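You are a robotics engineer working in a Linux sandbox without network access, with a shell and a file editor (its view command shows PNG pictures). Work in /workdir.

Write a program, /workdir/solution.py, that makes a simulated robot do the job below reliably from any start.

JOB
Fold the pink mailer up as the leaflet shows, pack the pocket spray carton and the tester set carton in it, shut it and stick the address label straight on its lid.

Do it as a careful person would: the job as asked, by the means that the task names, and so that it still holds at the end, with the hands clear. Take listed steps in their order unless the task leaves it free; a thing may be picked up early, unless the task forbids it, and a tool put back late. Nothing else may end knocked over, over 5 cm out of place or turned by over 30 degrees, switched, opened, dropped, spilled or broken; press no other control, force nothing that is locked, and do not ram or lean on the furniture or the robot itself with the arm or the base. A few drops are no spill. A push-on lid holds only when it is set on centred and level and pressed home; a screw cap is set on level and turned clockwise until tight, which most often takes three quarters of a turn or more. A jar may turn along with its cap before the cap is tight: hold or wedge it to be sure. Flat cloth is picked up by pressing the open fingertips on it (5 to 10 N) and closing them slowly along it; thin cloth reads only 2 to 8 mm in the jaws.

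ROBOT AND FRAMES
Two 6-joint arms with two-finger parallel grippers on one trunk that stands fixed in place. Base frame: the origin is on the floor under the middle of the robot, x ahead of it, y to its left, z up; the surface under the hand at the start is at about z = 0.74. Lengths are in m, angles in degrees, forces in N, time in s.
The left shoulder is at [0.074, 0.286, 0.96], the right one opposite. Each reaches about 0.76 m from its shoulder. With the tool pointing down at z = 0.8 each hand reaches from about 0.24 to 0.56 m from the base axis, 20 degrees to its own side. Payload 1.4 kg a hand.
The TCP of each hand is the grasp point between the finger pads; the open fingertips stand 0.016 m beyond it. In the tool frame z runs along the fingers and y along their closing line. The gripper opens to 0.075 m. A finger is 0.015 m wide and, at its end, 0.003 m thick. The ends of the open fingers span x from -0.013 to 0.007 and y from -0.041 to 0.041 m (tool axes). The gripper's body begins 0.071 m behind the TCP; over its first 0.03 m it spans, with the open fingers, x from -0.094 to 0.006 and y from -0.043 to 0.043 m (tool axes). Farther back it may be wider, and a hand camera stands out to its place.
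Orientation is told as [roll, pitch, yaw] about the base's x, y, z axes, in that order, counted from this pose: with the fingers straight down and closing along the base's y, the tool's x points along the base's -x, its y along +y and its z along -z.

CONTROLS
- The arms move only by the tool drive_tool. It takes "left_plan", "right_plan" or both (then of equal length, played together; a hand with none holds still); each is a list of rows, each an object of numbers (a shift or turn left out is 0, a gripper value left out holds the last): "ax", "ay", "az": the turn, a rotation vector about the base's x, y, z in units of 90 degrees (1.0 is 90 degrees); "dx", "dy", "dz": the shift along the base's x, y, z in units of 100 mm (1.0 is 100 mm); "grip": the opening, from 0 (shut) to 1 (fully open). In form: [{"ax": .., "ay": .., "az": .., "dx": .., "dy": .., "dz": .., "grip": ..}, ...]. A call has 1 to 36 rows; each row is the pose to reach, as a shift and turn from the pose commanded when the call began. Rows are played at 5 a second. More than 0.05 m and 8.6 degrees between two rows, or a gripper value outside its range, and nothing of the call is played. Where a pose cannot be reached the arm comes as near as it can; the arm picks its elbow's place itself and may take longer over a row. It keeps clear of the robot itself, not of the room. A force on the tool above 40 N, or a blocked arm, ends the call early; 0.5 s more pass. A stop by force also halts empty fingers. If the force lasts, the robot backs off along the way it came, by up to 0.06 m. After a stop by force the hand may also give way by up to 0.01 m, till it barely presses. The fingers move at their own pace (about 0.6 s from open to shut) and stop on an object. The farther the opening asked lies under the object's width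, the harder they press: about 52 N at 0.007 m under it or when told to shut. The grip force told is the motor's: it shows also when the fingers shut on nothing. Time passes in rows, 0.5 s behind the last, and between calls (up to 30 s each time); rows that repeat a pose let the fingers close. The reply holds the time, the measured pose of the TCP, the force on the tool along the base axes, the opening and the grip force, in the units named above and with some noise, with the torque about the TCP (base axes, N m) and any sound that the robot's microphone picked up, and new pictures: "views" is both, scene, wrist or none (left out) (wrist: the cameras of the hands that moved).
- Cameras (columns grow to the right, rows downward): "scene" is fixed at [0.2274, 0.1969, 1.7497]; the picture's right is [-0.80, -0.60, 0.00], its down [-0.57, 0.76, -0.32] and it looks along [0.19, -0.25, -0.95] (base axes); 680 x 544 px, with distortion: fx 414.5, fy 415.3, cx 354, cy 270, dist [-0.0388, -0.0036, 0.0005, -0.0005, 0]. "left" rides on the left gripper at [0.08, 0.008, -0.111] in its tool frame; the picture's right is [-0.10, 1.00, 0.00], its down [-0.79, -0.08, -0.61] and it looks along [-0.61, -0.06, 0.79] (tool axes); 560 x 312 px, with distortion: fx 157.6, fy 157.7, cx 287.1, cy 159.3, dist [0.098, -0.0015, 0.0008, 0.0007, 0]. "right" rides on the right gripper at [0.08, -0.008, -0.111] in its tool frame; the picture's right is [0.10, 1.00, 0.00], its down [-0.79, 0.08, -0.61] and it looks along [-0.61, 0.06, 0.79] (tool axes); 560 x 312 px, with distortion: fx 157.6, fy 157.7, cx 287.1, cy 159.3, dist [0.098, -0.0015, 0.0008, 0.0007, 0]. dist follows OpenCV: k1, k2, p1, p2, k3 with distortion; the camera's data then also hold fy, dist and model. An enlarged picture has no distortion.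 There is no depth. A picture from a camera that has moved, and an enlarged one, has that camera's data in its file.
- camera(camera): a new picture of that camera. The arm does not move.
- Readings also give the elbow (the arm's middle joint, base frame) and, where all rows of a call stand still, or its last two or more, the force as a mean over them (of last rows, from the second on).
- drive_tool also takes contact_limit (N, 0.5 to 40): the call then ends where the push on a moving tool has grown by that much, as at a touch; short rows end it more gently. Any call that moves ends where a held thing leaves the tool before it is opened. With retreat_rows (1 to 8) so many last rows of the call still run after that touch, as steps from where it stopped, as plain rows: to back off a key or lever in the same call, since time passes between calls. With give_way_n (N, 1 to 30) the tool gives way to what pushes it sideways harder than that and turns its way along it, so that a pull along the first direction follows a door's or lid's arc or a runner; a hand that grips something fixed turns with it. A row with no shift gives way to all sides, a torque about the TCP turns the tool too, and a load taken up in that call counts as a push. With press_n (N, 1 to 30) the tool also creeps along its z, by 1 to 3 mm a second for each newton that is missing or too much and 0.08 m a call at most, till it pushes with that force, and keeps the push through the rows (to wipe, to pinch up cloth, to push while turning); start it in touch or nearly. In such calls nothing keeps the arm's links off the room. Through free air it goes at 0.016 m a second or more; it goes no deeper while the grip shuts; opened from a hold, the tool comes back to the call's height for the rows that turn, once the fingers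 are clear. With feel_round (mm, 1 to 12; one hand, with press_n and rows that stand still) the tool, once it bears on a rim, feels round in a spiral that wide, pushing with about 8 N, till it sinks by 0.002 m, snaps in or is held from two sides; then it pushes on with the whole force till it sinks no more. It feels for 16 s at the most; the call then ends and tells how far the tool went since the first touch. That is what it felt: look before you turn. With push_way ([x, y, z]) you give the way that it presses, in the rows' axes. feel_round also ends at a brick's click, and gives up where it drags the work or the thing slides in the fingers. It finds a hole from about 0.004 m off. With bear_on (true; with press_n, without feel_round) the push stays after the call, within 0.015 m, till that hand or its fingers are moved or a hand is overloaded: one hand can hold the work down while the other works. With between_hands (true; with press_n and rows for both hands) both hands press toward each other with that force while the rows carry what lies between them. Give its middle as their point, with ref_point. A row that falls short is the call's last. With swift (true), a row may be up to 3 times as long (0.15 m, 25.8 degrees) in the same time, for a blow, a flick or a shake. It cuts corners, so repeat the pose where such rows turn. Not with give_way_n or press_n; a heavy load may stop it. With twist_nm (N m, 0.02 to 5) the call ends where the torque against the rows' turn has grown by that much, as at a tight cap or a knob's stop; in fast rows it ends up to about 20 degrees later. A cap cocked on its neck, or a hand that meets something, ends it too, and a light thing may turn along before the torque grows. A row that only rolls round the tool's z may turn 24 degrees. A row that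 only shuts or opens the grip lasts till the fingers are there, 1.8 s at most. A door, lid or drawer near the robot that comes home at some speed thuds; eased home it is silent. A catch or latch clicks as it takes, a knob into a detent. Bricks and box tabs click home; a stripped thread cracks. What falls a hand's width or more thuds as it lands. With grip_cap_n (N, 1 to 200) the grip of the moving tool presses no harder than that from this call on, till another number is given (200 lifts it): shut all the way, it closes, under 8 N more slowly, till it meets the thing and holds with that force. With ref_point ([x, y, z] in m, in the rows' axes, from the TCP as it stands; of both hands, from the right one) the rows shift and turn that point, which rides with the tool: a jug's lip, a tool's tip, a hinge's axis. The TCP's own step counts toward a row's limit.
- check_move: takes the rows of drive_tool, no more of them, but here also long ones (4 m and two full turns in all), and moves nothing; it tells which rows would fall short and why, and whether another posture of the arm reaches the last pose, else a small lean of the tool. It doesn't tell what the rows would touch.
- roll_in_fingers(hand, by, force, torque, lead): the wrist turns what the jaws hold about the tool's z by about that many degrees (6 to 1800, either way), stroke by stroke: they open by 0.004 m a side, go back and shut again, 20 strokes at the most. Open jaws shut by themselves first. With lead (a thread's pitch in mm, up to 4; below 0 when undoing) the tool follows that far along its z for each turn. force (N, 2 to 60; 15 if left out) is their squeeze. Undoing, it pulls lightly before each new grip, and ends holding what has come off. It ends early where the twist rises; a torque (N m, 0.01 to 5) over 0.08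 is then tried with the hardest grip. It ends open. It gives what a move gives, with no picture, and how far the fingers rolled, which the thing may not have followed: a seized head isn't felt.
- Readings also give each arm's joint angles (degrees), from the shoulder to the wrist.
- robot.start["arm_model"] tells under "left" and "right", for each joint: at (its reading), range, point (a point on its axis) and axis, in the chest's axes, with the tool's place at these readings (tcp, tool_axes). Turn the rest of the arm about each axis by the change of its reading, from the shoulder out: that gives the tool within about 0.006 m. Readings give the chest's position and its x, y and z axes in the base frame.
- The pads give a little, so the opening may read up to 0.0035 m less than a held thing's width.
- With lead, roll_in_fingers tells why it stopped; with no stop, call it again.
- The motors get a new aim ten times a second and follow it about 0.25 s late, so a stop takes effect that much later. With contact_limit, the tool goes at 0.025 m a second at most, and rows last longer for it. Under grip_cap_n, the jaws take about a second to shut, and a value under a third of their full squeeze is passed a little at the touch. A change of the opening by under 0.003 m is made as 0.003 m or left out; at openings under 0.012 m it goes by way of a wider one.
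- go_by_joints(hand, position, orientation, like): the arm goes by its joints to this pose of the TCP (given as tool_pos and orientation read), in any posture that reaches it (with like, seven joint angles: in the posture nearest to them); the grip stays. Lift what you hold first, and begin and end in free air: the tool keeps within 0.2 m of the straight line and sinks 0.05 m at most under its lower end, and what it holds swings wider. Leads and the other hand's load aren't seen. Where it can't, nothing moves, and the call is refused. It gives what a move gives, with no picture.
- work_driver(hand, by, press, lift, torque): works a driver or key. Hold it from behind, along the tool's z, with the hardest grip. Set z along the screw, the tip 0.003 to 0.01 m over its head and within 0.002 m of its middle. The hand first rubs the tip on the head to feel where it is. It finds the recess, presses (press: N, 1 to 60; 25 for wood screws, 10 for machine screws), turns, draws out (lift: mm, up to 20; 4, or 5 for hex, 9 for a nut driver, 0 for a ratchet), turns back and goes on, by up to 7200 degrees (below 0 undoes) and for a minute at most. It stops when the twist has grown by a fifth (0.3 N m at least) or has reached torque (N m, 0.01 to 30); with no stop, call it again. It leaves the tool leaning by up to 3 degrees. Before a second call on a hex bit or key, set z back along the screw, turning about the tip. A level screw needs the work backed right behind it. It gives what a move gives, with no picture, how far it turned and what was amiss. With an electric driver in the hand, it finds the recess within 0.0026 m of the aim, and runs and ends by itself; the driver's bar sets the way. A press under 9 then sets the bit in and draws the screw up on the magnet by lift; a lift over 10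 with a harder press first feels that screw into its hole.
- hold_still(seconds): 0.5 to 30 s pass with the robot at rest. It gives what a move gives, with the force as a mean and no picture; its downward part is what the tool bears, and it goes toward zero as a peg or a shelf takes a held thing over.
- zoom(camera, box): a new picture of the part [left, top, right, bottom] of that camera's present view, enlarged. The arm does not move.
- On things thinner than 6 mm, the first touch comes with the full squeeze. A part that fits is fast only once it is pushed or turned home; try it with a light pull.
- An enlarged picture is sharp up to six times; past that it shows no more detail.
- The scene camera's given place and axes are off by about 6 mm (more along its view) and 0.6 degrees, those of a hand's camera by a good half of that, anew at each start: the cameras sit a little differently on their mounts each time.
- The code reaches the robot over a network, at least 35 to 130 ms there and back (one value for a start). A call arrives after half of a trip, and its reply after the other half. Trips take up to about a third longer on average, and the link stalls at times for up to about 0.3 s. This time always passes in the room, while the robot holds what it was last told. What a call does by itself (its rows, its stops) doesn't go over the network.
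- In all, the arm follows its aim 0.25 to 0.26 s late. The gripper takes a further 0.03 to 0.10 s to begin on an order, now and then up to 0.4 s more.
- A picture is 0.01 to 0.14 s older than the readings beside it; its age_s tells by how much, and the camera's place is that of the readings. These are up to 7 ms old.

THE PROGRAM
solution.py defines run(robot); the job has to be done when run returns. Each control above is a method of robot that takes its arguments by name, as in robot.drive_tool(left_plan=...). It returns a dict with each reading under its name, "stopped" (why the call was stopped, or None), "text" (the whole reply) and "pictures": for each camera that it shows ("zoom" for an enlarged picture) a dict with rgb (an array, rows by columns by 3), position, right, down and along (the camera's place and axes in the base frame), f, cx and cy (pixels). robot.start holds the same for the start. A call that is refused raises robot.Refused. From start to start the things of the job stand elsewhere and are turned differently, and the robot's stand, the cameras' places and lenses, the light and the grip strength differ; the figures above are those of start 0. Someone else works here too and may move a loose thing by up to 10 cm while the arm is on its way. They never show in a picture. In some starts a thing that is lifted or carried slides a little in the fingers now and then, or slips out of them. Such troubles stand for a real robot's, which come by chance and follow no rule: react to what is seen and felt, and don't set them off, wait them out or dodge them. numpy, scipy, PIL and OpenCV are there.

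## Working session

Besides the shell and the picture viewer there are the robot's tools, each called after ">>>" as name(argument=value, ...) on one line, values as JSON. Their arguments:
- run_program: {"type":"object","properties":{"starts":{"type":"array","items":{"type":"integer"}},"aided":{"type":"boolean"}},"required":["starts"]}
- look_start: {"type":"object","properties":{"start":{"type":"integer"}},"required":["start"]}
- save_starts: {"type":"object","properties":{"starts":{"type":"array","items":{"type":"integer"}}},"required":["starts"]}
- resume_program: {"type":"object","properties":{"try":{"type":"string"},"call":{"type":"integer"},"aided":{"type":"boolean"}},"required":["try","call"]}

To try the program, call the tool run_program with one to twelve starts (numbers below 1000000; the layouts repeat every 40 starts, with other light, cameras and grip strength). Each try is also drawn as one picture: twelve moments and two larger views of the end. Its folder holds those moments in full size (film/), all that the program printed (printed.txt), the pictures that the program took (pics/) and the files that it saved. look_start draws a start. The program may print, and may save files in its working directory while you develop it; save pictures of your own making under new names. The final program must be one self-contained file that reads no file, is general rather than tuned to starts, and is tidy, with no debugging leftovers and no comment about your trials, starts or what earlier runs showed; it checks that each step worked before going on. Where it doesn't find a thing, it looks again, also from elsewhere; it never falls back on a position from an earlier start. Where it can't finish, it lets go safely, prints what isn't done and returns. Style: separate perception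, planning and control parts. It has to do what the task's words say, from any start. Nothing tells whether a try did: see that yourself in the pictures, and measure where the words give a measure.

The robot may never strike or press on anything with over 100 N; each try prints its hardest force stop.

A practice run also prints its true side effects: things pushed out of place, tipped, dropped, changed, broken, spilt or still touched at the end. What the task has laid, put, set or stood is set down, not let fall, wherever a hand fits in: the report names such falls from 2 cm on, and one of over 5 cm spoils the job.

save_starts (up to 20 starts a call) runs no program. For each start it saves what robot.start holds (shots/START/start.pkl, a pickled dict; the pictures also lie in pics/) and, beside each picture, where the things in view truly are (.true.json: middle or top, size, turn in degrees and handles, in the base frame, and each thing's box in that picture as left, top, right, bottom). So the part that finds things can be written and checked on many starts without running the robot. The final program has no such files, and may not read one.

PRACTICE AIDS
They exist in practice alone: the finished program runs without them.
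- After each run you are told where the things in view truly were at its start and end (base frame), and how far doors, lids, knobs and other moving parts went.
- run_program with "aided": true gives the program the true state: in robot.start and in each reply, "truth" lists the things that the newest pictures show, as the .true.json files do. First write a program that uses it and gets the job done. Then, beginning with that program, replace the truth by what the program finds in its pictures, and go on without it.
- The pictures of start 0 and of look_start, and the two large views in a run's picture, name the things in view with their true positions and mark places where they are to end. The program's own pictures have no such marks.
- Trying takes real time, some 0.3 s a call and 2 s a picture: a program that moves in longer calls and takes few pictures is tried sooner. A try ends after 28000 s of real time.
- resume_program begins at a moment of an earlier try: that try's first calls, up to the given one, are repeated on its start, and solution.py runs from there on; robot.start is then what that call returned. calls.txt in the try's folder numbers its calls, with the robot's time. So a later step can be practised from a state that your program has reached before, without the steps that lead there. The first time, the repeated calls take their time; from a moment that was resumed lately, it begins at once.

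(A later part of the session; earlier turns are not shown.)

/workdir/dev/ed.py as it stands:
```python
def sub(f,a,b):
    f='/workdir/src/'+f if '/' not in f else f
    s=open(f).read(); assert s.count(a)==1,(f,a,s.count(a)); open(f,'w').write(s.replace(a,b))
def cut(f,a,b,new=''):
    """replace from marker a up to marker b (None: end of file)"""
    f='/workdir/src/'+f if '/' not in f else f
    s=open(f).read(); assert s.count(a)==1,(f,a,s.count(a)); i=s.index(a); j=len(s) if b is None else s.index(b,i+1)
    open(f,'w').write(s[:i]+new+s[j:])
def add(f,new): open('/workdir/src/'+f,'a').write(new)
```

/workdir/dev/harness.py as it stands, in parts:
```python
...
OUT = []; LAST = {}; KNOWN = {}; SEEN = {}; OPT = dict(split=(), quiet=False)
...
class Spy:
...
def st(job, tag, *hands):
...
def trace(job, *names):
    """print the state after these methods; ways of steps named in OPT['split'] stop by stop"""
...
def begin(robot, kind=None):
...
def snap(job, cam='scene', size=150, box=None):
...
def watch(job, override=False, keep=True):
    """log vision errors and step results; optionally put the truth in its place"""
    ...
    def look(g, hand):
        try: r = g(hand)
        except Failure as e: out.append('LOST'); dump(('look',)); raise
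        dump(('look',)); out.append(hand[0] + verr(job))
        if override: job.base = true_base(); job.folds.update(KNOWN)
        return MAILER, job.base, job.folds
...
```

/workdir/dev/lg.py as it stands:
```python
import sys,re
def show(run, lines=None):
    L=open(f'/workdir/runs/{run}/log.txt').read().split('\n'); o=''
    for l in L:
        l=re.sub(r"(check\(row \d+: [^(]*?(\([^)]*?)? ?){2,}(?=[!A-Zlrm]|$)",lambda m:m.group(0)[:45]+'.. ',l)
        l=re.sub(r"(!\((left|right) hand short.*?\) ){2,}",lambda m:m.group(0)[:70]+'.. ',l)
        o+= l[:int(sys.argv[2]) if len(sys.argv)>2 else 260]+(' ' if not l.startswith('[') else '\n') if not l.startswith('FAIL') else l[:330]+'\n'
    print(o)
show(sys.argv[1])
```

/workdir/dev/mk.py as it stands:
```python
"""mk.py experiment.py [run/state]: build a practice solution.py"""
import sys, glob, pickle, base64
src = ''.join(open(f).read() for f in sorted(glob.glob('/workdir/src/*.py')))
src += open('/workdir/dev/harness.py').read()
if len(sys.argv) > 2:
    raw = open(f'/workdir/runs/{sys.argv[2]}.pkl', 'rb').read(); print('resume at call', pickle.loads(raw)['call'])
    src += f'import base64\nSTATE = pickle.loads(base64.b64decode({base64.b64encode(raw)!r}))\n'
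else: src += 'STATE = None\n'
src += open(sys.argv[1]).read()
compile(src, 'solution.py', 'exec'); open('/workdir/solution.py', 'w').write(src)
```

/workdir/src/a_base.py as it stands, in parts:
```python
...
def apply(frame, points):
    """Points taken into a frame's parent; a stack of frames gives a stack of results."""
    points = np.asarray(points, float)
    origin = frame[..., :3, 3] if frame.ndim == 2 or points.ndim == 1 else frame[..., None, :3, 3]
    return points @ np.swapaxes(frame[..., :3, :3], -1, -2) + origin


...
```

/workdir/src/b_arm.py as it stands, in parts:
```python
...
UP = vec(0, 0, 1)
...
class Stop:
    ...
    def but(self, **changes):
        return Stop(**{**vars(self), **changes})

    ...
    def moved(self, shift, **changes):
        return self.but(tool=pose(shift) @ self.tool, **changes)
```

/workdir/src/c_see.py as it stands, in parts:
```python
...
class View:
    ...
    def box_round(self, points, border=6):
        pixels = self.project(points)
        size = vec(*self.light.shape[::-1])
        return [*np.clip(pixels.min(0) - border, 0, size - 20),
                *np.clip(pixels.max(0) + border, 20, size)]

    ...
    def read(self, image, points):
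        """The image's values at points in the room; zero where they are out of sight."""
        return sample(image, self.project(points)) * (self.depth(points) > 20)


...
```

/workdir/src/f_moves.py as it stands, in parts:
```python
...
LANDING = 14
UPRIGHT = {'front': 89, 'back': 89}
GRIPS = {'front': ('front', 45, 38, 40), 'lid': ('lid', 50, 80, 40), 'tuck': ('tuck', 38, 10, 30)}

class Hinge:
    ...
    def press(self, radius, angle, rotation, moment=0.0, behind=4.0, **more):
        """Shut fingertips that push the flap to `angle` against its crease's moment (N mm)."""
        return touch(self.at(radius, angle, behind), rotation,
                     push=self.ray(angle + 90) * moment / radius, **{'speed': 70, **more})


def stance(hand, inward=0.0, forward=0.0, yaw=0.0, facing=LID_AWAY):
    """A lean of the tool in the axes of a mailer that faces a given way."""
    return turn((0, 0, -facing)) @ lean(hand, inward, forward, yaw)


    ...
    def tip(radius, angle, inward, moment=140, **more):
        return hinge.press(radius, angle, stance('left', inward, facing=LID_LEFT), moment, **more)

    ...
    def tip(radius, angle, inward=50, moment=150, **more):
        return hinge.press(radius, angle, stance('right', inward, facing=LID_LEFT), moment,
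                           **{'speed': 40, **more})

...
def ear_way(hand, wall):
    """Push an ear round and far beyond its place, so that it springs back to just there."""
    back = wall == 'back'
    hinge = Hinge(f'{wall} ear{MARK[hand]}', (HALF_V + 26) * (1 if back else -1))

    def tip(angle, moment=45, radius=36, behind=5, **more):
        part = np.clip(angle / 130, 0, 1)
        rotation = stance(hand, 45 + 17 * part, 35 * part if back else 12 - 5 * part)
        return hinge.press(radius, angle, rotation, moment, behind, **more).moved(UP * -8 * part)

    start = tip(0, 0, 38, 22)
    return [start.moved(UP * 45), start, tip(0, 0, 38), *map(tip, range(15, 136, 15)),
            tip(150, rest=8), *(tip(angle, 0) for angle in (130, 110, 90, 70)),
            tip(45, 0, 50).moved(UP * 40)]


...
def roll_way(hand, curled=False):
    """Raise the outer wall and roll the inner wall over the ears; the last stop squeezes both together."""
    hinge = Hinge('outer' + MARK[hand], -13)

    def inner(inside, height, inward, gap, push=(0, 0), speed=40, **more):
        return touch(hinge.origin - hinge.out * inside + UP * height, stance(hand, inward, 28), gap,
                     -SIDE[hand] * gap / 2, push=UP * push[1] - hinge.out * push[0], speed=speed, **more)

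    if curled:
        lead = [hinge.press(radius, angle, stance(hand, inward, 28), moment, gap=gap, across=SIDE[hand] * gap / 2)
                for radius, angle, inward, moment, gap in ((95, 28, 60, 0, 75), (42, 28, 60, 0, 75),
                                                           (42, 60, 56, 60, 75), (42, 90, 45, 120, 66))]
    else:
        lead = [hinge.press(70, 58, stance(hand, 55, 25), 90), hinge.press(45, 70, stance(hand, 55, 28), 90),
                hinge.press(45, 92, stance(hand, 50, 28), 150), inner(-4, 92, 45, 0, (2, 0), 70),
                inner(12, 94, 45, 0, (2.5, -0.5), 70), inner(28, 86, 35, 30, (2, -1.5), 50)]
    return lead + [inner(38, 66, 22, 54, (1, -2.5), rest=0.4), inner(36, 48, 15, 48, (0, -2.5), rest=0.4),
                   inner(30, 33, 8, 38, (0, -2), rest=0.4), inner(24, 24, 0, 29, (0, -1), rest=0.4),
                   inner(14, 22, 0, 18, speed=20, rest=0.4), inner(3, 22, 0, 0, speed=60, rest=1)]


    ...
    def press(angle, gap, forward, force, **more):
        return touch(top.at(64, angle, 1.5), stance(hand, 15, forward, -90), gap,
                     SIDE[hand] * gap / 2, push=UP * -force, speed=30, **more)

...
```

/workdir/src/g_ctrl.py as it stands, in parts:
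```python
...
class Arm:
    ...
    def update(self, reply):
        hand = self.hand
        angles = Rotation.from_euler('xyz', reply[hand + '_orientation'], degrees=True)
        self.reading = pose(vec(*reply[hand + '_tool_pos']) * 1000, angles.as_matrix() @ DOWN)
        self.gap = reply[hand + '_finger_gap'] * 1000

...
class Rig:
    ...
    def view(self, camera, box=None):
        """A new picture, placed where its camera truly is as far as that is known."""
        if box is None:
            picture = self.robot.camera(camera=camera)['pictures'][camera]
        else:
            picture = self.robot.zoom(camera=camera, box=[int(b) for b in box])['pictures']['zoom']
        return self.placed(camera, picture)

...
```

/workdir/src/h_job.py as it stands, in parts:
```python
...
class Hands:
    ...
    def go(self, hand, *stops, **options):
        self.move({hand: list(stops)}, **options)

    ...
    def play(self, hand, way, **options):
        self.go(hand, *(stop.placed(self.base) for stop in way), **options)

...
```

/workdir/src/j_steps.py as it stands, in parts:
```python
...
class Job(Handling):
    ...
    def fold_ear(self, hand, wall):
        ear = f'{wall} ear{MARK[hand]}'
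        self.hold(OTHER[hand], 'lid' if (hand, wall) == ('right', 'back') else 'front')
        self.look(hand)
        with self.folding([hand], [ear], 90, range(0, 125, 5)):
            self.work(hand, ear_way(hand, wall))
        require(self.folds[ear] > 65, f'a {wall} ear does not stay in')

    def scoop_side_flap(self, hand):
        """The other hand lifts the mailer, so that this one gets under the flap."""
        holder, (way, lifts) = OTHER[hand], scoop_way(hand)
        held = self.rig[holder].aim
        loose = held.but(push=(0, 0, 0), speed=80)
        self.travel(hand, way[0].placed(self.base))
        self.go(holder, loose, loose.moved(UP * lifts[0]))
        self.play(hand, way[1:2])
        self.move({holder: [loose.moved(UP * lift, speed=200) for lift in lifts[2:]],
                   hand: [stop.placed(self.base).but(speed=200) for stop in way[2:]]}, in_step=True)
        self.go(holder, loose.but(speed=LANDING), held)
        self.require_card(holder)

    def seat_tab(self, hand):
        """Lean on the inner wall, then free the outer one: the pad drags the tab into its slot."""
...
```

```bash
cd /workdir; for s in 3 4 6; do python dev/lg.py 092_start$s 170 | grep -v '^FAIL' | cut -c1-230 | head -20; done
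```

```text
calibrate  lay_out_blank(508,-76,-0) la<4,-2,1> sp<4,-0,0> te<-1,-0,1> la<4,-2,1>  calibrate  [s3 88]
raise_back_wall r<-2,-2,0> l<-2,-0,-0> m<1,0,1 B82/81> B=81 [s4 118]
raise_front_wall l<1,1,0> r<-0,-1,0> m<-0,-0,-0 F84/84> B=76 F=84 [s5 157]
put_aside spray sp<4,4,0> MOVED sp<3,4,0> sp<4,0,1>  bring l front(405,30,-90) l<1,1,-0> B=74 F=91 [s6 195]
fold_ear r front r<0,-0,-0 F83/91> m<-0,-0,-0 F80/91 fe+90/91> fe+=91 [s7 207]
fold_ear r back l<-1,-2,1 F75/84> r<0,-1,1> m<1,-0,1 be+90/91> B=87 be+=91 F=84 L=3 [s8 230]
roll_side_wall r r<-0,-1,1> !!STOP@241(stopped in row 35 (right hand): the held thing left the tool; the comm) m<2,-0,0 o+90/90> B=86 be+=89 i+=98 o+=90 t+=81 [s9 252]
lock_side_wall r r<2,0,0> !(heard: click) B=88 F=88 i+=84 t+=95 [s10 261]
bring r front(405,-15,-90) r<0,-1,0> L=1 [s11 274]
fold_ear l front l<-0,-3,-1> m<0,-3,0 fe-90/95> fe-=95 [s12 286]
fold_ear l back l<0,-3,0> m<-0,-2,1 be-90/89> be-=89 [s13 298]
roll_side_wall l l<-0,-2,1> m<-3,-1,0 o-90/90> F=90 fe-=90 i-=98 o-=90 t-=82 [s14 320]
lock_side_wall l l<-2,-2,0> !(heard: click) B=89 i-=85 t-=95 [s15 329]
pack spray l<-2,-3,0> sp<1,-2,0> sp<2,2,0> L=-0 [s16 354]
pack tester l<-3,-2,-0> te<0,-4,0> MOVED te<0,-3,0> te<2,1,0>  [s17 383]
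bring r tuck(390,15,-90) r<1,-2,-0>  [s18 394]
fold_wing l l<-2,-4,0> m<-2,-3,0 w-94/97> w-=97 [s19 408]
fold_wing r l<-2,-3,-0> r<1,-1,1> m<1,-1,1 w+105/102> w+=102 [s20 433]
fold_tuck l m<-3,-3,1 T35/37> B=91 L=2 T=37 [s21 439]
GAVE UP in step 22: the lid does not stay shut END t=984 i+86 i-86 L54 T40 sp(5,-0,180)z11 te(1,-4,180)z29 la(423,-38,-32)z75 {'name': 'address label', 'centre': [0.431, -0.392, 0.815], 'size': [0.06, 0.08, 0.0], 'yaw': -121.0, 't
calibrate  lay_out_blank(447,-130,-12) la<-1,-9,0> sp<-1,0,1> te<0,0,1> la<-1,-9,0>  calibrate  [s3 87]
raise_back_wall CLEAR@127(the back wall does not stand) r<-4,-0,-0> l<-1,2,1> m<-1,0,0 B84/79> B=79 L=6 [s4 162]
raise_front_wall l<3,-2,-0> r<-4,0,-0> m<-1,1,0 B80/64 F83/81> B=64 F=81 [s5 200]
bring l front(405,15,-90) check(row 20: joint 4 at its end (1 is at the  0.011) !(left hand short: row 30 (row 30: joint 4 at its end (1 is at the shoul) l<12,-7,0> MOVED [s6 226]
fold_ear r front r<-1,-0,-1 F76/89> m<-2,-1,-0 F72/89 fe+80/92> fe+=92 [s7 238]
fold_ear r back l<-4,-3,-0 fe+80/92> r<-1,-1,-0 fe+80/92> m<-1,-1,-0 F72/81 fe+80/92 be+90/86> B=82 be+=86 F=81 L=10 [s8 261]
GAVE UP in step 9: a side wall does not stay up END t=652 B77 be+86 be--1 F81 fe--1 i+76 i--0 L8 o+52 o-0 t+16 t--0 T0 sp(-273,-128,-43)z9 te(-254,149,90)z8 la(327,-151,22)z75 {'name': 'address label', 'centre': [0.23, -0.312, 0.8
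calibrate  put_aside spray la<1,-2,0> sp<-1,1,2> te<-2,1,0> la<1,-2,0> sp<-1,5,-0> MOVED sp<-1,5,-0> check(row 5: BO 0.003) check(row 3: .. BO 0.006) check(row 8: BO 0.005) check(ro put_aside tester te<-6,7,-0> te<-9,10,0>  lay_ou
raise_back_wall r<-4,2,0> l<-3,-1,-0> m<-1,0,-0 B80/81> B=81 [s4 167]
raise_front_wall l<0,-0,-0> r<-3,3,-0 B78/89> m<-1,0,0 F80/83> B=74 F=83 [s5 204]
bring l front(405,90,-90) l<-1,0,0> B=71 F=90 [s6 216]
fold_ear r front r<-5,-2,0 F80/90> m<-5,-1,0 F80/91 fe+95/100> fe+=100 [s7 228]
fold_ear r back l<-2,-3,-0> r<-4,-2,-0> m<-5,-2,0 be+90/92> B=87 be+=92 F=83 L=2 [s8 251]
GAVE UP in step 9: a side wall does not stay up END t=659 B72 be--1 F77 fe--1 i+74 i-1 L14 o+55 o-0 t+19 t-1 T-0 sp(-189,-133,85)z9 te(-183,192,90)z8 la(438,63,17)z75 {'name': 'address label', 'centre': [0.449, -0.347, 0.815], 'si
```

```bash
cd /workdir && cat > dev/x2.py <<'EOF'
def run(robot):
    job = begin(robot); watch(job); OPT['stop'] = True; hand = 'right'
    job.look(hand); job.scoop_side_flap(hand); st(job, 'scooped', hand)
    for k, s in enumerate(roll_way(hand)):
        job.play(hand, [s]); st(job, f'r{k}', hand)
        if k in (5, 6, 7, 8): snap(job, hand, box=(170, 40, 430, 240))
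    if job.rig[hand].gap > 3:
        trace(job, 'move'); job.seat_tab(hand)
    print(OUT)
EOF
python dev/mk.py dev/x2.py 092_start6/s8
```

```text
resume at call 251
```

>>> resume_program(try="092_start6", call=251, aided=true)

```text
start 6: the program ran to its end; ended at 509 s after 54 calls; force stops 0; side effects: order box lid is still touched; order box flap is still touched; order box right inner is still touched; picture: runs/093_start6/film.png
truly, at the start (base frame, m): pink mailer middle [0.34, 0.003, 0.741], turned -76.0 degrees; pocket spray carton middle [0.274, 0.252, 0.749], turned 51.0 degrees; pink mailer inside top [0.344, 0.004, 0.743], turned -76.0 degrees; tester set carton middle [0.448, 0.224, 0.748], turned 4.0 degrees; address label middle [0.449, -0.347, 0.815], turned -73.0 degrees; pink mailer left wall top middle [0.305, 0.147, 0.741], turned to 0.0 degrees (shut 90.0, open 0.0); pink mailer left inner wall middle [0.297, 0.177, 0.741], turned to 0.0 degrees (shut 90.0, open 0.0); pink mailer left outer wall middle [0.312, 0.116, 0.741], turned to -0.0 degrees (shut 90.0, open 0.0); pink mailer left front ear middle [0.238, 0.087, 0.741], turned to -0.0 degrees (shut 90.0, open 0.0); pink mailer left back ear middle [0.391, 0.125, 0.741], turned to 0.0 degrees (shut 90.0, open 0.0); pink mailer right front ear middle [0.289, -0.12, 0.741], turned to 0.0 degrees (shut 90.0, open 0.0); pink mailer front wall middle [0.263, -0.017, 0.741], turned to 0.0 degrees (shut 90.0, open 0.0); pink mailer left lid wing middle [0.472, 0.137, 0.741], turned to 0.0 degrees (shut 90.0, open 0.0); pink mailer right outer wall middle [0.368, -0.111, 0.741], turned to 0.0 degrees (shut 90.0, open 0.0); pink mailer back wall middle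 [0.419, 0.022, 0.741], turned to -0.0 degrees (shut 90.0, open 0.0); pink mailer right wall top middle [0.376, -0.142, 0.741], turned to -0.0 degrees (shut 90.0, open 0.0)
truly, at the end (base frame, m): pink mailer middle [0.398, 0.099, 0.741], turned -92.0 degrees; pocket spray carton middle [0.265, 0.279, 0.749], turned -1.0 degrees; pink mailer inside top [0.402, 0.099, 0.743], turned -92.0 degrees; tester set carton middle [0.578, 0.274, 0.748], turned 0.0 degrees; address label middle [0.449, -0.347, 0.815], turned -73.0 degrees; pink mailer right wall top middle [0.395, 0.017, 0.8], turned to 83.0 degrees (shut 90.0, open 0.0); pink mailer right inner wall middle [0.396, 0.049, 0.798], turned to 8.4 degrees (shut 90.0, open 0.0); pink mailer right front ear middle [0.361, 0.023, 0.772], turned to 108.2 degrees (shut 90.0, open 0.0); pink mailer right outer wall middle [0.395, 0.013, 0.771], turned to 92.7 degrees (shut 90.0, open 0.0); pink mailer left lid wing middle [0.457, 0.195, 0.851], turned to 0.0 degrees (shut 90.0, open 0.0); pink mailer tuck flap middle [0.453, 0.096, 0.925], turned to 0.5 degrees (shut 90.0, open 0.0); pink mailer lid middle [0.453, 0.096, 0.85], turned to 5.1 degrees (shut 90.0, open 0.0); pink mailer right back ear middle [0.43, 0.026, 0.77], turned to 123.7 degrees (shut 90.0, open 0.0); pink mailer right lid wing middle [0.45, -0.002, 0.85], turned to -0.8 degrees (shut 90.0, open 0.0); pink mailer front wall middle [0.342, 0.101, 0.77], turned to 82.0 degrees (shut 90.0, open 0.0); pink mailer back wall middle [0.451, 0.097, 0.771], turned to 85.1 degrees (shut 90.0, open 0.0)
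truly, parts that move: pink mailer left wall top turns from 90 (shut) to 0 (open) degrees: 0 at the start, -0.1 to 0 on the way, 0 at the end; pink mailer left inner wall turns from 90 (shut) to 0 (open) degrees: 0 at the start, 0 to 0.1 on the way, 0 at the end; pink mailer left outer wall turns from 90 (shut) to 0 (open) degrees: -0 at the start, -0 to 0.3 on the way, 0.1 at the end; pink mailer left front ear turns from 90 (shut) to 0 (open) degrees: -0 at the start, -6.7 to 0.7 on the way, -0.6 at the end; pink mailer left back ear turns from 90 (shut) to 0 (open) degrees: 0 at the start, -7.4 to 0.4 on the way, -0.9 at the end; pink mailer right front ear turns from 90 (shut) to 0 (open) degrees: 0 at the start, -6.7 to 168.4 on the way, 108.2 at the end; pink mailer front wall turns from 90 (shut) to 0 (open) degrees: 0 at the start, 0 to 139.4 on the way, 82 at the end; pink mailer left lid wing turns from 90 (shut) to 0 (open) degrees: 0 at the start, 0 to 0 on the way, 0 at the end
scooped: r[157 -13 62] lag[-3 0 3] F[-2 0 0] g0 box[2 2 2]y1t1 i+=5 o+=40 t+=6
r0: r[126 -11 65] lag[1 -2 -7] F[-3 1 -1] g0 box[2 2 1]y1 i+=2 o+=63 t+=3
r1: r[96 -11 63] lag[11 -2 -21] F[-3 2 -3] g0 box[2 2 1]y1 F=81 o+=89 t+=1
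r2: r[92 -16 43] lag[-3 3 3] F[-5 1 -1] g0 box[0 3 1]y-0 o+=90
r3: r[88 -13 95] lag[3 0 -2] F[-1 0 0] g0 box[0 -2 1]y-0 i+=4 L=5 t+=6
r4: r[73 -15 97] lag[2 2 -2] F[-4 1 -1] g0 box[0 -2 1]y-0 be+=109 i+=13 t+=17
r5: r[69 -15 83] lag[3 2 -5] F[-5 3 -5] g30 box[0 -2 1]y-0 B=85 be+=112 i+=11 o+=92 t+=41
r6: r[56 -11 83] lag[18 -2 -26] F[-4 4 -11] g54 box[0 -2 1]y-0 be+=118 fe+=105 i+=3 t+=81
r7: r[57 -11 79] lag[17 -2 -37] F[-5 7 -17] g47 box[0 -2 1]y-0 be+=120 t+=83
r8: r[60 -11 76] lag[16 -2 -44] F[-6 8 -20] g38 box[0 -2 1]y-0 be+=122 fe+=107
r9: r[64 -11 73] lag[13 -2 -48] F[-4 8 -19] g29 box[-1 -1 1]y-0 
r10: r[69 -10 72] lag[13 -3 -49] F[-4 8 -19] g18 box[-1 -1 1]y-0 
r11: r[77 -8 72] lag[7 -5 -49] F[-4 7 -20] g0 box[-1 1 0]y-0 be+=124 i+=8
['r<-5,-1,0>']
```

View /workdir/runs/093_start6/snaps.png

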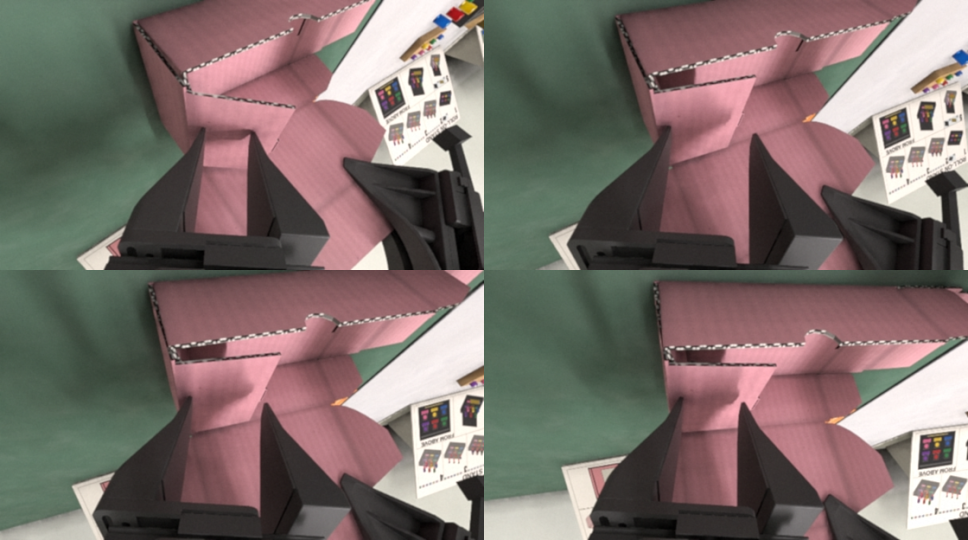

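```bash
cd /workdir && sed -n 1,155p src/b_arm.py | grep -n "def \|class \|^[A-Z_]* *=" ; sed -n '/^def lean/,/^def hand_balls/p;/^class Stop/,$p' src/b_arm.py
```

```text
5:FULL_GAP = 75.0
6:TIP = vec(1, 0, 16)
7:WRIST = vec(-44, 0, -166)
8:SHOULDER = vec(60, 300, 960)
10:JOINT_RANGE = np.array([[-148, 173], [-88, 118], [2, 175], [-88, 88], [2, 178], [-118, 118]])
11:UP = vec(0, 0, 1)
14:def arm_places(hand, joints):
32:def tool_pose(hand, joints):
36:def joints_for(hand, tool):
57:def joint_room(hand, tool):
64:def pointing(way, camera):
71:def lean(hand, inward=0.0, forward=0.0, yaw=0.0):
77:def within_reach(hand, tool, room=8):
84:def tip_at(point, rotation, across=0.0):
89:def tip_slopes(hand, joints):
95:def within_range(joints, room=3):
99:def nearest_in_range(hand, joints):
113:def hand_balls(gap):
126:def arm_balls(hand, tools, on_hand):
134:def whole_arm_balls(hand, tool, on_hand):
141:class Stop:
144:    def __init__(self, tool=None, gap=None, push=(0, 0, 0), speed=120.0, rest=0.0):
148:    def but(self, **changes):
151:    def placed(self, frame):
154:    def moved(self, shift, **changes):
def lean(hand, inward=0.0, forward=0.0, yaw=0.0):
    """Tool axes with the fingers tilted from straight down towards the middle and ahead."""
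    s = SIDE[hand]
    return turn((-s * inward, 0, 0)) @ turn((0, -forward, 0)) @ turn((0, 0, s * yaw)) @ DOWN


def within_reach(hand, tool, room=8):
    """The pose, drawn towards the arm's own place as far as is needed to reach it."""
    way = unit((vec(300, SIDE[hand] * 280, 0) - tool[:3, 3]) * (1, 1, 0))
    options = [pose(way * shift) @ tool for shift in range(0, 300, 10)]
    return next((option for option in options if joint_room(hand, option) >= room), options[-1])


def tip_at(point, rotation, across=0.0):
    """The tool pose with the fingertips at a point, or the spot `across` from their middle."""
    return pose(point - rotation @ (TIP + (0, across, 0)), rotation)


def tip_slopes(hand, joints):
    """How the fingertips move with each joint, in metres per radian."""
    tips = apply(tool_pose(hand, joints + np.eye(7, 6) * 0.01), TIP)
    return (tips[:6] - tips[6]).T / np.radians(0.01) / 1000


def within_range(joints, room=3):
    return np.clip(joints, JOINT_RANGE[:, 0] + room, JOINT_RANGE[:, 1] - room)


def nearest_in_range(hand, joints):
    """Joint angles within their range that keep the fingertips in place and turn the tool least."""
    goal, found = tool_pose(hand, joints), within_range(joints)
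    for _ in range(6 * (found != joints).any()):
        errors = np.array([np.append(apply(tool, TIP) - apply(goal, TIP), turn_of(tool[:3, :3] @ goal[:3, :3].T) / 5)
                           for tool in tool_pose(hand, found + np.eye(7, 6) * 0.01)])
        slopes = (errors[:6] - errors[6]).T / 0.01
        pushed_out = within_range(found + np.sign(joints - found) * 0.1) == found
        step = np.linalg.solve(slopes.T @ slopes + np.diag(0.01 + 1e6 * pushed_out * (found != joints)),
                               -slopes.T @ errors[6])
        found = within_range(found + np.clip(step, -10, 10))
    return found


def hand_balls(gap):
class Stop:
    """A point on a hand's way: pose, opening, the force to exert, speed to it and rest there."""

    def __init__(self, tool=None, gap=None, push=(0, 0, 0), speed=120.0, rest=0.0):
        self.tool, self.gap, self.push = tool, gap, np.asarray(push, float)
        self.speed, self.rest = speed, rest

    def but(self, **changes):
        return Stop(**{**vars(self), **changes})

    def placed(self, frame):
        return self.but(tool=frame @ self.tool, push=frame[:3, :3] @ self.push)

    def moved(self, shift, **changes):
        return self.but(tool=pose(shift) @ self.tool, **changes)
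```

```bash
cd /workdir && cat > dev/x2.py <<'EOF'
def run(robot):
    job = begin(robot); watch(job); OPT['stop'] = True; hand = 'right'
    job.look(hand); job.scoop_side_flap(hand); v = job.rig.view('left'); st(job, 'scooped', hand)
    box = v.box_round(apply(job.base, [(a, b, c) for a in (50, 110) for b in (-60, 60) for c in (0, 100)]))
    snap(job, 'left', box=box)
    for k, s in enumerate(roll_way(hand)[:6]):
        job.play(hand, [s]); snap(job, 'left', box=box); st(job, f'r{k}', hand)
EOF
python dev/mk.py dev/x2.py 092_start6/s8
```

```text
resume at call 251
```

>>> resume_program(try="092_start6", call=251, aided=true)

```text
start 6: the program ran to its end; ended at 499 s after 40 calls; force stops 0; side effects: order box lid is still touched; order box flap is still touched; order box right inner is still touched; picture: runs/094_start6/film.png
truly, at the start (base frame, m): pink mailer middle [0.34, 0.003, 0.741], turned -76.0 degrees; pocket spray carton middle [0.274, 0.252, 0.749], turned 51.0 degrees; pink mailer inside top [0.344, 0.004, 0.743], turned -76.0 degrees; tester set carton middle [0.448, 0.224, 0.748], turned 4.0 degrees; address label middle [0.449, -0.347, 0.815], turned -73.0 degrees; pink mailer left wall top middle [0.305, 0.147, 0.741], turned to 0.0 degrees (shut 90.0, open 0.0); pink mailer left inner wall middle [0.297, 0.177, 0.741], turned to 0.0 degrees (shut 90.0, open 0.0); pink mailer left outer wall middle [0.312, 0.116, 0.741], turned to -0.0 degrees (shut 90.0, open 0.0); pink mailer left front ear middle [0.238, 0.087, 0.741], turned to -0.0 degrees (shut 90.0, open 0.0); pink mailer left back ear middle [0.391, 0.125, 0.741], turned to 0.0 degrees (shut 90.0, open 0.0); pink mailer right front ear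 middle [0.289, -0.12, 0.741], turned to 0.0 degrees (shut 90.0, open 0.0); pink mailer front wall middle [0.263, -0.017, 0.741], turned to 0.0 degrees (shut 90.0, open 0.0); pink mailer left lid wing middle [0.472, 0.137, 0.741], turned to 0.0 degrees (shut 90.0, open 0.0); pink mailer right outer wall middle [0.368, -0.111, 0.741], turned to 0.0 degrees (shut 90.0, open 0.0); pink mailer back wall middle [0.419, 0.022, 0.741], turned to -0.0 degrees (shut 90.0, open 0.0); pink mailer right wall top middle [0.376, -0.142, 0.741], turned to -0.0 degrees (shut 90.0, open 0.0)
truly, at the end (base frame, m): pink mailer middle [0.395, 0.097, 0.741], turned -92.0 degrees; pocket spray carton middle [0.265, 0.279, 0.749], turned -1.0 degrees; pink mailer inside top [0.399, 0.097, 0.743], turned -92.0 degrees; tester set carton middle [0.578, 0.274, 0.748], turned 0.0 degrees; address label middle [0.449, -0.347, 0.815], turned -73.0 degrees; pink mailer right inner wall middle [0.393, 0.038, 0.821], turned to 10.4 degrees (shut 90.0, open 0.0); pink mailer right wall top middle [0.393, 0.014, 0.802], turned to 40.7 degrees (shut 90.0, open 0.0); pink mailer left lid wing middle [0.455, 0.194, 0.85], turned to 0.0 degrees (shut 90.0, open 0.0); pink mailer right front ear middle [0.359, 0.018, 0.772], turned to 100.2 degrees (shut 90.0, open 0.0); pink mailer tuck flap middle [0.452, 0.095, 0.925], turned to 0.5 degrees (shut 90.0, open 0.0); pink mailer right outer wall middle [0.393, 0.011, 0.771], turned to 91.8 degrees (shut 90.0, open 0.0); pink mailer lid middle [0.452, 0.095, 0.85], turned to 4.8 degrees (shut 90.0, open 0.0); pink mailer right lid wing middle [0.449, -0.004, 0.85], turned to 0.2 degrees (shut 90.0, open 0.0); pink mailer right back ear middle [0.426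, 0.019, 0.771], turned to 109.3 degrees (shut 90.0, open 0.0); pink mailer front wall middle [0.339, 0.099, 0.77], turned to 81.1 degrees (shut 90.0, open 0.0); pink mailer back wall middle [0.449, 0.095, 0.771], turned to 85.0 degrees (shut 90.0, open 0.0)
truly, parts that move: pink mailer left wall top turns from 90 (shut) to 0 (open) degrees: 0 at the start, 0 to 0 on the way, 0 at the end; pink mailer left inner wall turns from 90 (shut) to 0 (open) degrees: 0 at the start, 0 to 0 on the way, 0 at the end; pink mailer left outer wall turns from 90 (shut) to 0 (open) degrees: -0 at the start, -0 to -0 on the way, -0 at the end; pink mailer left front ear turns from 90 (shut) to 0 (open) degrees: -0 at the start, -0 to -0 on the way, -0 at the end; pink mailer left back ear turns from 90 (shut) to 0 (open) degrees: 0 at the start, -0.9 to 0 on the way, -0.9 at the end; pink mailer right front ear turns from 90 (shut) to 0 (open) degrees: 0 at the start, 0 to 100.2 on the way, 100.2 at the end; pink mailer front wall turns from 90 (shut) to 0 (open) degrees: 0 at the start, 0 to 81.2 on the way, 81.1 at the end; pink mailer left lid wing turns from 90 (shut) to 0 (open) degrees: 0 at the start, 0 to 0 on the way, 0 at the end
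scooped: r[158 -12 64] lag[-4 -1 1] F[-2 0 -1] g0 box[2 2 1]y1 i+=6 o+=41 t+=6
r0: r[127 -11 64] lag[1 -2 -6] F[-3 1 -1] g0 box[2 2 1]y1 i+=2 o+=62 t+=4
r1: r[101 -14 52] lag[5 1 -11] F[-3 2 -2] g0 box[2 2 1]y1 F=81 o+=83 t+=1
r2: r[94 -14 43] lag[-4 1 3] F[-6 1 -1] g0 box[1 3 1]y-0 o+=90
r3: r[89 -13 95] lag[2 0 -2] F[-2 0 0] g0 box[1 -2 1]y-0 i+=4 L=5 t+=6
r4: r[73 -15 97] lag[2 2 -2] F[-4 1 -2] g0 box[1 -2 0]y-0 be+=108 i+=13 t+=17
r5: r[64 -14 89] lag[7 1 -11] F[-4 3 -5] g30 box[1 -2 0]y-0 B=85 i+=10 t+=41
```

View /workdir/runs/094_start6/snaps.png

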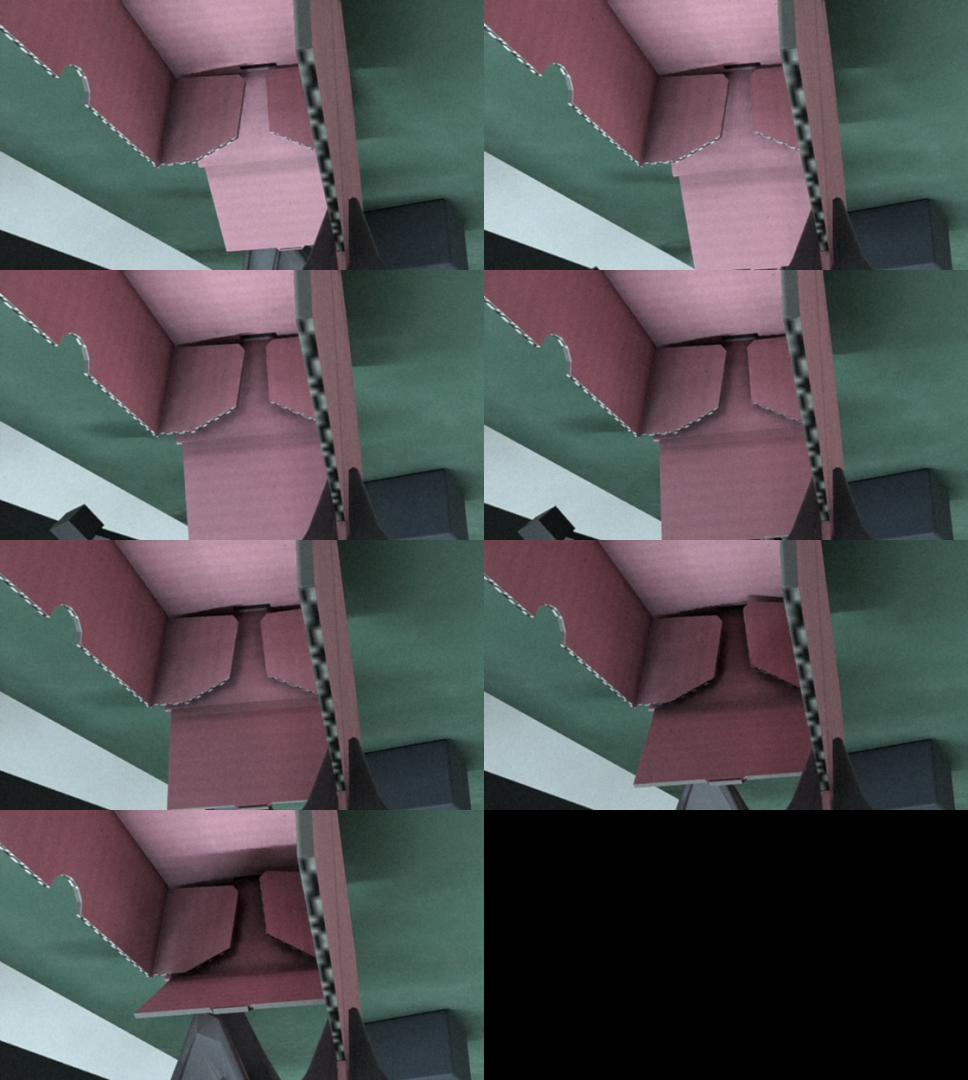

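```bash
cd /workdir && cat > /tmp/e.py <<'EOF'
exec(open('/workdir/dev/ed.py').read())
cut('f_moves.py', "        lead = [hinge.press(70, 58", "    return lead + [inner(38", '''        lead = [hinge.press(91, angle, stance(hand, 55 - angle / 10, 14 + angle / 7), 120) for angle in (55, 66, 78, 90)]
        lead += [inner(12, 94, 45, 0, (2, -0.5), 70), inner(28, 86, 35, 30, (1.5, -1.5), 50)]
''')
sub('f_moves.py', "tip(150, rest=8), *(tip(angle, 0) for angle in (130, 110, 90, 70)),", "tip(148 if back else 140, rest=8), *(tip(angle, 0) for angle in (130, 110, 90, 70)),")
sub('j_steps.py', "self.go(holder, loose.but(speed=LANDING), held)", "self.go(holder, loose.but(speed=LANDING), held.moved(self.base[:3, 1] * -2 * (hand == 'right')))")
EOF
python /tmp/e.py; cat > dev/x2.py <<'EOF'
def run(robot):
    job = begin(robot); watch(job); OPT['stop'] = True; hand = 'right'
    job.look(hand); print(job.folds); job.scoop_side_flap(hand); job.rig.view('left'); st(job, 'scooped', hand, 'left')
    for k, s in enumerate(roll_way(hand)):
        job.play(hand, [s])
        if k > 2: job.rig.view('left'); st(job, f'r{k}', hand)
    if job.rig[hand].gap > 3: job.seat_tab(hand); st(job, 'seated', hand)
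EOF
python dev/mk.py dev/x2.py 092_start6/s8
```

```text
resume at call 251
```

>>> resume_program(try="092_start6", call=251, aided=true)

```text
start 6: the program ran to its end; ended at 509 s after 54 calls; force stops 0; side effects: order box lid is still touched; order box flap is still touched; order box right inner is still touched; picture: runs/095_start6/film.png
truly, at the start (base frame, m): pink mailer middle [0.34, 0.003, 0.741], turned -76.0 degrees; pocket spray carton middle [0.274, 0.252, 0.749], turned 51.0 degrees; pink mailer inside top [0.344, 0.004, 0.743], turned -76.0 degrees; tester set carton middle [0.448, 0.224, 0.748], turned 4.0 degrees; address label middle [0.449, -0.347, 0.815], turned -73.0 degrees; pink mailer left wall top middle [0.305, 0.147, 0.741], turned to 0.0 degrees (shut 90.0, open 0.0); pink mailer left inner wall middle [0.297, 0.177, 0.741], turned to 0.0 degrees (shut 90.0, open 0.0); pink mailer left outer wall middle [0.312, 0.116, 0.741], turned to -0.0 degrees (shut 90.0, open 0.0); pink mailer left front ear middle [0.238, 0.087, 0.741], turned to -0.0 degrees (shut 90.0, open 0.0); pink mailer left back ear middle [0.391, 0.125, 0.741], turned to 0.0 degrees (shut 90.0, open 0.0); pink mailer right front ear middle [0.289, -0.12, 0.741], turned to 0.0 degrees (shut 90.0, open 0.0); pink mailer front wall middle [0.263, -0.017, 0.741], turned to 0.0 degrees (shut 90.0, open 0.0); pink mailer left lid wing middle [0.472, 0.137, 0.741], turned to 0.0 degrees (shut 90.0, open 0.0); pink mailer right outer wall middle [0.368, -0.111, 0.741], turned to 0.0 degrees (shut 90.0, open 0.0); pink mailer back wall middle [0.419, 0.022, 0.741], turned to -0.0 degrees (shut 90.0, open 0.0); pink mailer right wall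 top middle [0.376, -0.142, 0.741], turned to -0.0 degrees (shut 90.0, open 0.0)
truly, at the end (base frame, m): pink mailer middle [0.398, 0.094, 0.741], turned -91.0 degrees; pocket spray carton middle [0.265, 0.279, 0.749], turned -1.0 degrees; pink mailer inside top [0.402, 0.094, 0.742], turned -91.0 degrees; tester set carton middle [0.578, 0.274, 0.748], turned 0.0 degrees; address label middle [0.449, -0.347, 0.815], turned -73.0 degrees; pink mailer right inner wall middle [0.397, 0.023, 0.773], turned to 68.9 degrees (shut 90.0, open 0.0); pink mailer right front ear middle [0.365, 0.011, 0.771], turned to 89.3 degrees (shut 90.0, open 0.0); pink mailer right outer wall middle [0.397, 0.007, 0.771], turned to 88.9 degrees (shut 90.0, open 0.0); pink mailer right wall top middle [0.397, 0.009, 0.8], turned to 90.2 degrees (shut 90.0, open 0.0); pink mailer left lid wing middle [0.454, 0.192, 0.85], turned to 0.0 degrees (shut 90.0, open 0.0); pink mailer tuck flap middle [0.452, 0.094, 0.925], turned to 0.5 degrees (shut 90.0, open 0.0); pink mailer lid middle [0.452, 0.094, 0.85], turned to 1.8 degrees (shut 90.0, open 0.0); pink mailer front wall middle [0.344, 0.095, 0.77], turned to 83.5 degrees (shut 90.0, open 0.0); pink mailer back wall middle [0.451, 0.094, 0.771], turned to 88.0 degrees (shut 90.0, open 0.0); pink mailer right lid wing middle [0.45, -0.005, 0.85], turned to 0.2 degrees (shut 90.0, open 0.0); pink mailer left back ear middle [0.453, 0.2, 0.769], turned to -0.8 degrees (shut 90.0, open 0.0)
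truly, parts that move: pink mailer left wall top turns from 90 (shut) to 0 (open) degrees: 0 at the start, 0 to 0 on the way, 0 at the end; pink mailer left inner wall turns from 90 (shut) to 0 (open) degrees: 0 at the start, 0 to 0 on the way, 0 at the end; pink mailer left outer wall turns from 90 (shut) to 0 (open) degrees: -0 at the start, -0 to -0 on the way, -0 at the end; pink mailer left front ear turns from 90 (shut) to 0 (open) degrees: -0 at the start, -0 to -0 on the way, -0 at the end; pink mailer left back ear turns from 90 (shut) to 0 (open) degrees: 0 at the start, -0.9 to 0 on the way, -0.8 at the end; pink mailer right front ear turns from 90 (shut) to 0 (open) degrees: 0 at the start, 0 to 112.8 on the way, 89.3 at the end; pink mailer front wall turns from 90 (shut) to 0 (open) degrees: 0 at the start, 0 to 83.7 on the way, 83.5 at the end; pink mailer left lid wing turns from 90 (shut) to 0 (open) degrees: 0 at the start, 0 to 0 on the way, 0 at the end
{'back': np.float64(88.3626809792451), 'front': np.float64(80.72400496183984), 'front ear+': 95, 'back ear+': 90}
scooped: r[157 -13 62] lag[-3 0 3] F[-1 0 0] g0 l[-49 54 136] lag[5 -1 3] F[1 -1 -5] g2 box[3 1 1]y1 i+=5 o+=41 t+=6
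r3: r[90 -13 94] lag[1 0 -2] F[-2 1 -1] g0 box[3 1 0]y1 F=81 o+=90
r4: r[77 -13 94] lag[-2 0 0] F[-5 1 -2] g0 box[3 1 0]y1 i+=13 t+=20
r5: r[61 -12 92] lag[11 -1 -14] F[-3 2 -4] g30 box[3 1 0]y1 t+=44
r6: r[50 -9 83] lag[24 -4 -26] F[-2 3 -8] g54 box[3 1 0]y1 fe+=110 i+=11 t+=85
r7: r[49 -9 79] lag[25 -4 -36] F[-4 6 -14] g47 box[3 1 0]y1 be+=98 F=83 fe+=113 i+=14
r8: r[51 -8 73] lag[24 -5 -42] F[-4 6 -17] g38 box[3 2 0]y1 be+=110 i+=28 t+=76
r9: r[57 -3 37] lag[20 -10 -12] F[1 0 -2] g29 box[3 1 0]y1 be+=89 fe+=89 i+=70 o+=89 t+=91
r10: r[63 -4 34] lag[19 -9 -11] F[2 0 -1] g18 box[3 1 0]y1 
r11: r[70 -8 30] lag[14 -5 -7] F[1 0 -1] g0 box[4 1 0]y1
```

```bash
cd /workdir && cat > /tmp/e.py <<'EOF'
exec(open('/workdir/dev/ed.py').read())
sub('f_moves.py', """*map(tip, range(15, 136, 15)),
            tip(148 if back else 140, rest=8), *(tip(angle, 0) for angle in (130, 110, 90, 70)),""", """*map(tip, range(15, 121, 15)),
            tip(EAR_BEND[wall], rest=8), *(tip(angle, 0) for angle in (120, 100, 80, 60)),""")
sub('f_moves.py', "GRIPS = {", "EAR_BEND = {'front': 130, 'back': 138}\nGRIPS = {")
sub('f_moves.py', "tip(45, 0, 50).moved(UP * 40)]", "tip(40, 0, 50).moved(UP * 40)]")
EOF
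python /tmp/e.py; cat > dev/x2.py <<'EOF'
def run(robot):
    job = begin(robot); watch(job); OPT['stop'] = True; hand = 'right'
    EAR_BEND.update(front=116, back=120)
    ew = ear_way; globals()['ear_way'] = lambda h, w: [s for k, s in enumerate(ew(h, w)) if k not in (10, 12)]
    for w in ('front', 'back'):
        try: job.fold_ear(hand, w)
        except Failure as e: print(e)
    print(OUT)
    job.look(hand); job.scoop_side_flap(hand); job.rig.view('left'); st(job, 'scooped', hand, 'left')
    for k, s in enumerate(roll_way(hand)):
        job.play(hand, [s])
        job.rig.view('left'); st(job, f'r{k}', hand)
    if job.rig[hand].gap > 3: job.seat_tab(hand); st(job, 'seated', hand)
EOF
python dev/mk.py dev/x2.py 092_start6/s6
```

```text
resume at call 216
```

>>> resume_program(try="092_start6", call=216, aided=true)

```text
start 6: the program ran to its end; ended at 507 s after 98 calls; force stops 0; side effects: order box lid is still touched; order box flap is still touched; order box right inner is still touched; picture: runs/096_start6/film.png
truly, at the start (base frame, m): pink mailer middle [0.34, 0.003, 0.741], turned -76.0 degrees; pocket spray carton middle [0.274, 0.252, 0.749], turned 51.0 degrees; pink mailer inside top [0.344, 0.004, 0.743], turned -76.0 degrees; tester set carton middle [0.448, 0.224, 0.748], turned 4.0 degrees; address label middle [0.449, -0.347, 0.815], turned -73.0 degrees; pink mailer left wall top middle [0.305, 0.147, 0.741], turned to 0.0 degrees (shut 90.0, open 0.0); pink mailer left inner wall middle [0.297, 0.177, 0.741], turned to 0.0 degrees (shut 90.0, open 0.0); pink mailer left outer wall middle [0.312, 0.116, 0.741], turned to -0.0 degrees (shut 90.0, open 0.0); pink mailer left front ear middle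 [0.238, 0.087, 0.741], turned to -0.0 degrees (shut 90.0, open 0.0); pink mailer left back ear middle [0.391, 0.125, 0.741], turned to 0.0 degrees (shut 90.0, open 0.0); pink mailer right front ear middle [0.289, -0.12, 0.741], turned to 0.0 degrees (shut 90.0, open 0.0); pink mailer front wall middle [0.263, -0.017, 0.741], turned to 0.0 degrees (shut 90.0, open 0.0); pink mailer left lid wing middle [0.472, 0.137, 0.741], turned to 0.0 degrees (shut 90.0, open 0.0); pink mailer right outer wall middle [0.368, -0.111, 0.741], turned to 0.0 degrees (shut 90.0, open 0.0); pink mailer back wall middle [0.419, 0.022, 0.741], turned to -0.0 degrees (shut 90.0, open 0.0); pink mailer right wall top middle [0.376, -0.142, 0.741], turned to -0.0 degrees (shut 90.0, open 0.0)
truly, at the end (base frame, m): pink mailer middle [0.397, 0.095, 0.741], turned -91.0 degrees; pocket spray carton middle [0.265, 0.279, 0.749], turned -1.0 degrees; pink mailer inside top [0.401, 0.095, 0.742], turned -91.0 degrees; tester set carton middle [0.578, 0.274, 0.748], turned 0.0 degrees; address label middle [0.449, -0.347, 0.815], turned -73.0 degrees; pink mailer right inner wall middle [0.395, 0.022, 0.776], turned to 96.7 degrees (shut 90.0, open 0.0); pink mailer right front ear middle [0.36, 0.011, 0.773], turned to 89.2 degrees (shut 90.0, open 0.0); pink mailer right outer wall middle [0.395, 0.008, 0.771], turned to 89.0 degrees (shut 90.0, open 0.0); pink mailer right wall top middle [0.395, 0.01, 0.801], turned to 64.1 degrees (shut 90.0, open 0.0); pink mailer left lid wing middle [0.453, 0.193, 0.85], turned to 0.0 degrees (shut 90.0, open 0.0); pink mailer tuck flap middle [0.452, 0.094, 0.925], turned to 0.5 degrees (shut 90.0, open 0.0); pink mailer lid middle [0.451, 0.094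, 0.85], turned to 3.2 degrees (shut 90.0, open 0.0); pink mailer front wall middle [0.34, 0.096, 0.77], turned to 78.7 degrees (shut 90.0, open 0.0); pink mailer back wall middle [0.45, 0.094, 0.771], turned to 86.6 degrees (shut 90.0, open 0.0); pink mailer right lid wing middle [0.45, -0.005, 0.85], turned to 0.2 degrees (shut 90.0, open 0.0); pink mailer left back ear middle [0.452, 0.201, 0.769], turned to -0.9 degrees (shut 90.0, open 0.0)
truly, parts that move: pink mailer left wall top turns from 90 (shut) to 0 (open) degrees: 0 at the start, -0.1 to 0 on the way, 0 at the end; pink mailer left inner wall turns from 90 (shut) to 0 (open) degrees: 0 at the start, 0 to 0.1 on the way, 0 at the end; pink mailer left outer wall turns from 90 (shut) to 0 (open) degrees: -0 at the start, -0 to 0.3 on the way, 0.1 at the end; pink mailer left front ear turns from 90 (shut) to 0 (open) degrees: -0 at the start, -6.7 to 0.7 on the way, -0.7 at the end; pink mailer left back ear turns from 90 (shut) to 0 (open) degrees: 0 at the start, -7.4 to 0.4 on the way, -0.9 at the end; pink mailer right front ear turns from 90 (shut) to 0 (open) degrees: 0 at the start, -6.7 to 131.8 on the way, 89.2 at the end; pink mailer front wall turns from 90 (shut) to 0 (open) degrees: 0 at the start, 0 to 139.4 on the way, 78.7 at the end; pink mailer left lid wing turns from 90 (shut) to 0 (open) degrees: 0 at the start, 0 to 0 on the way, 0 at the end
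['r<-5,-2,0 F80/90>', 'm<-5,-1,0 F79/90 fe+70/78>', 'l<-1,-4,-0>', 'r<-5,-1,-0>', 'm<-5,-2,0 be+70/76>']
scooped: r[158 -13 62] lag[-4 0 3] F[-2 0 0] g0 l[-47 54 136] lag[5 -1 3] F[1 -1 -5] g2 box[2 0 1]y1 B=86 be+=81 F=82 fe+=78 i+=5 L=4 o+=41 t+=6
r0: r[142 -13 74] lag[0 0 -1] F[-3 1 0] g0 box[2 0 1]y1 be+=84 o+=54
r1: r[127 -14 83] lag[1 1 0] F[-2 1 0] g0 box[2 0 0]y1 be+=86 fe+=82 o+=66
r2: r[107 -14 90] lag[3 1 -1] F[0 0 1] g0 box[2 0 0]y1 be+=88 fe+=86 o+=80
r3: r[90 -13 94] lag[1 0 -2] F[-2 0 -1] g0 box[2 0 0]y1 be+=90 F=77 fe+=90 o+=90
r4: r[78 -14 94] lag[-3 1 1] F[-5 2 -2] g0 box[2 0 0]y1 i+=13 t+=19
r5: r[62 -12 91] lag[9 -1 -13] F[-4 2 -5] g30 box[2 0 0]y1 fe+=92 t+=43
r6: r[49 -10 83] lag[25 -3 -26] F[-1 3 -8] g54 box[2 0 0]y1 fe+=99 i+=19 t+=76
r7: r[52 -7 61] lag[22 -6 -19] F[1 1 -5] g47 box[2 0 0]y1 fe+=89 i+=82 o+=88 t+=68
r8: r[53 -6 49] lag[23 -7 -18] F[1 1 -5] g38 box[2 0 0]y1 i+=87
r9: r[57 -6 38] lag[20 -7 -13] F[1 1 -3] g29 box[3 0 0]y1 i+=94 t+=66
r10: r[62 -6 34] lag[20 -7 -11] F[2 0 -1] g18 box[3 0 0]y1 F=79 i+=96 t+=64
r11: r[71 -7 29] lag[13 -6 -6] F[1 0 0] g0 box[3 0 0]y1
```

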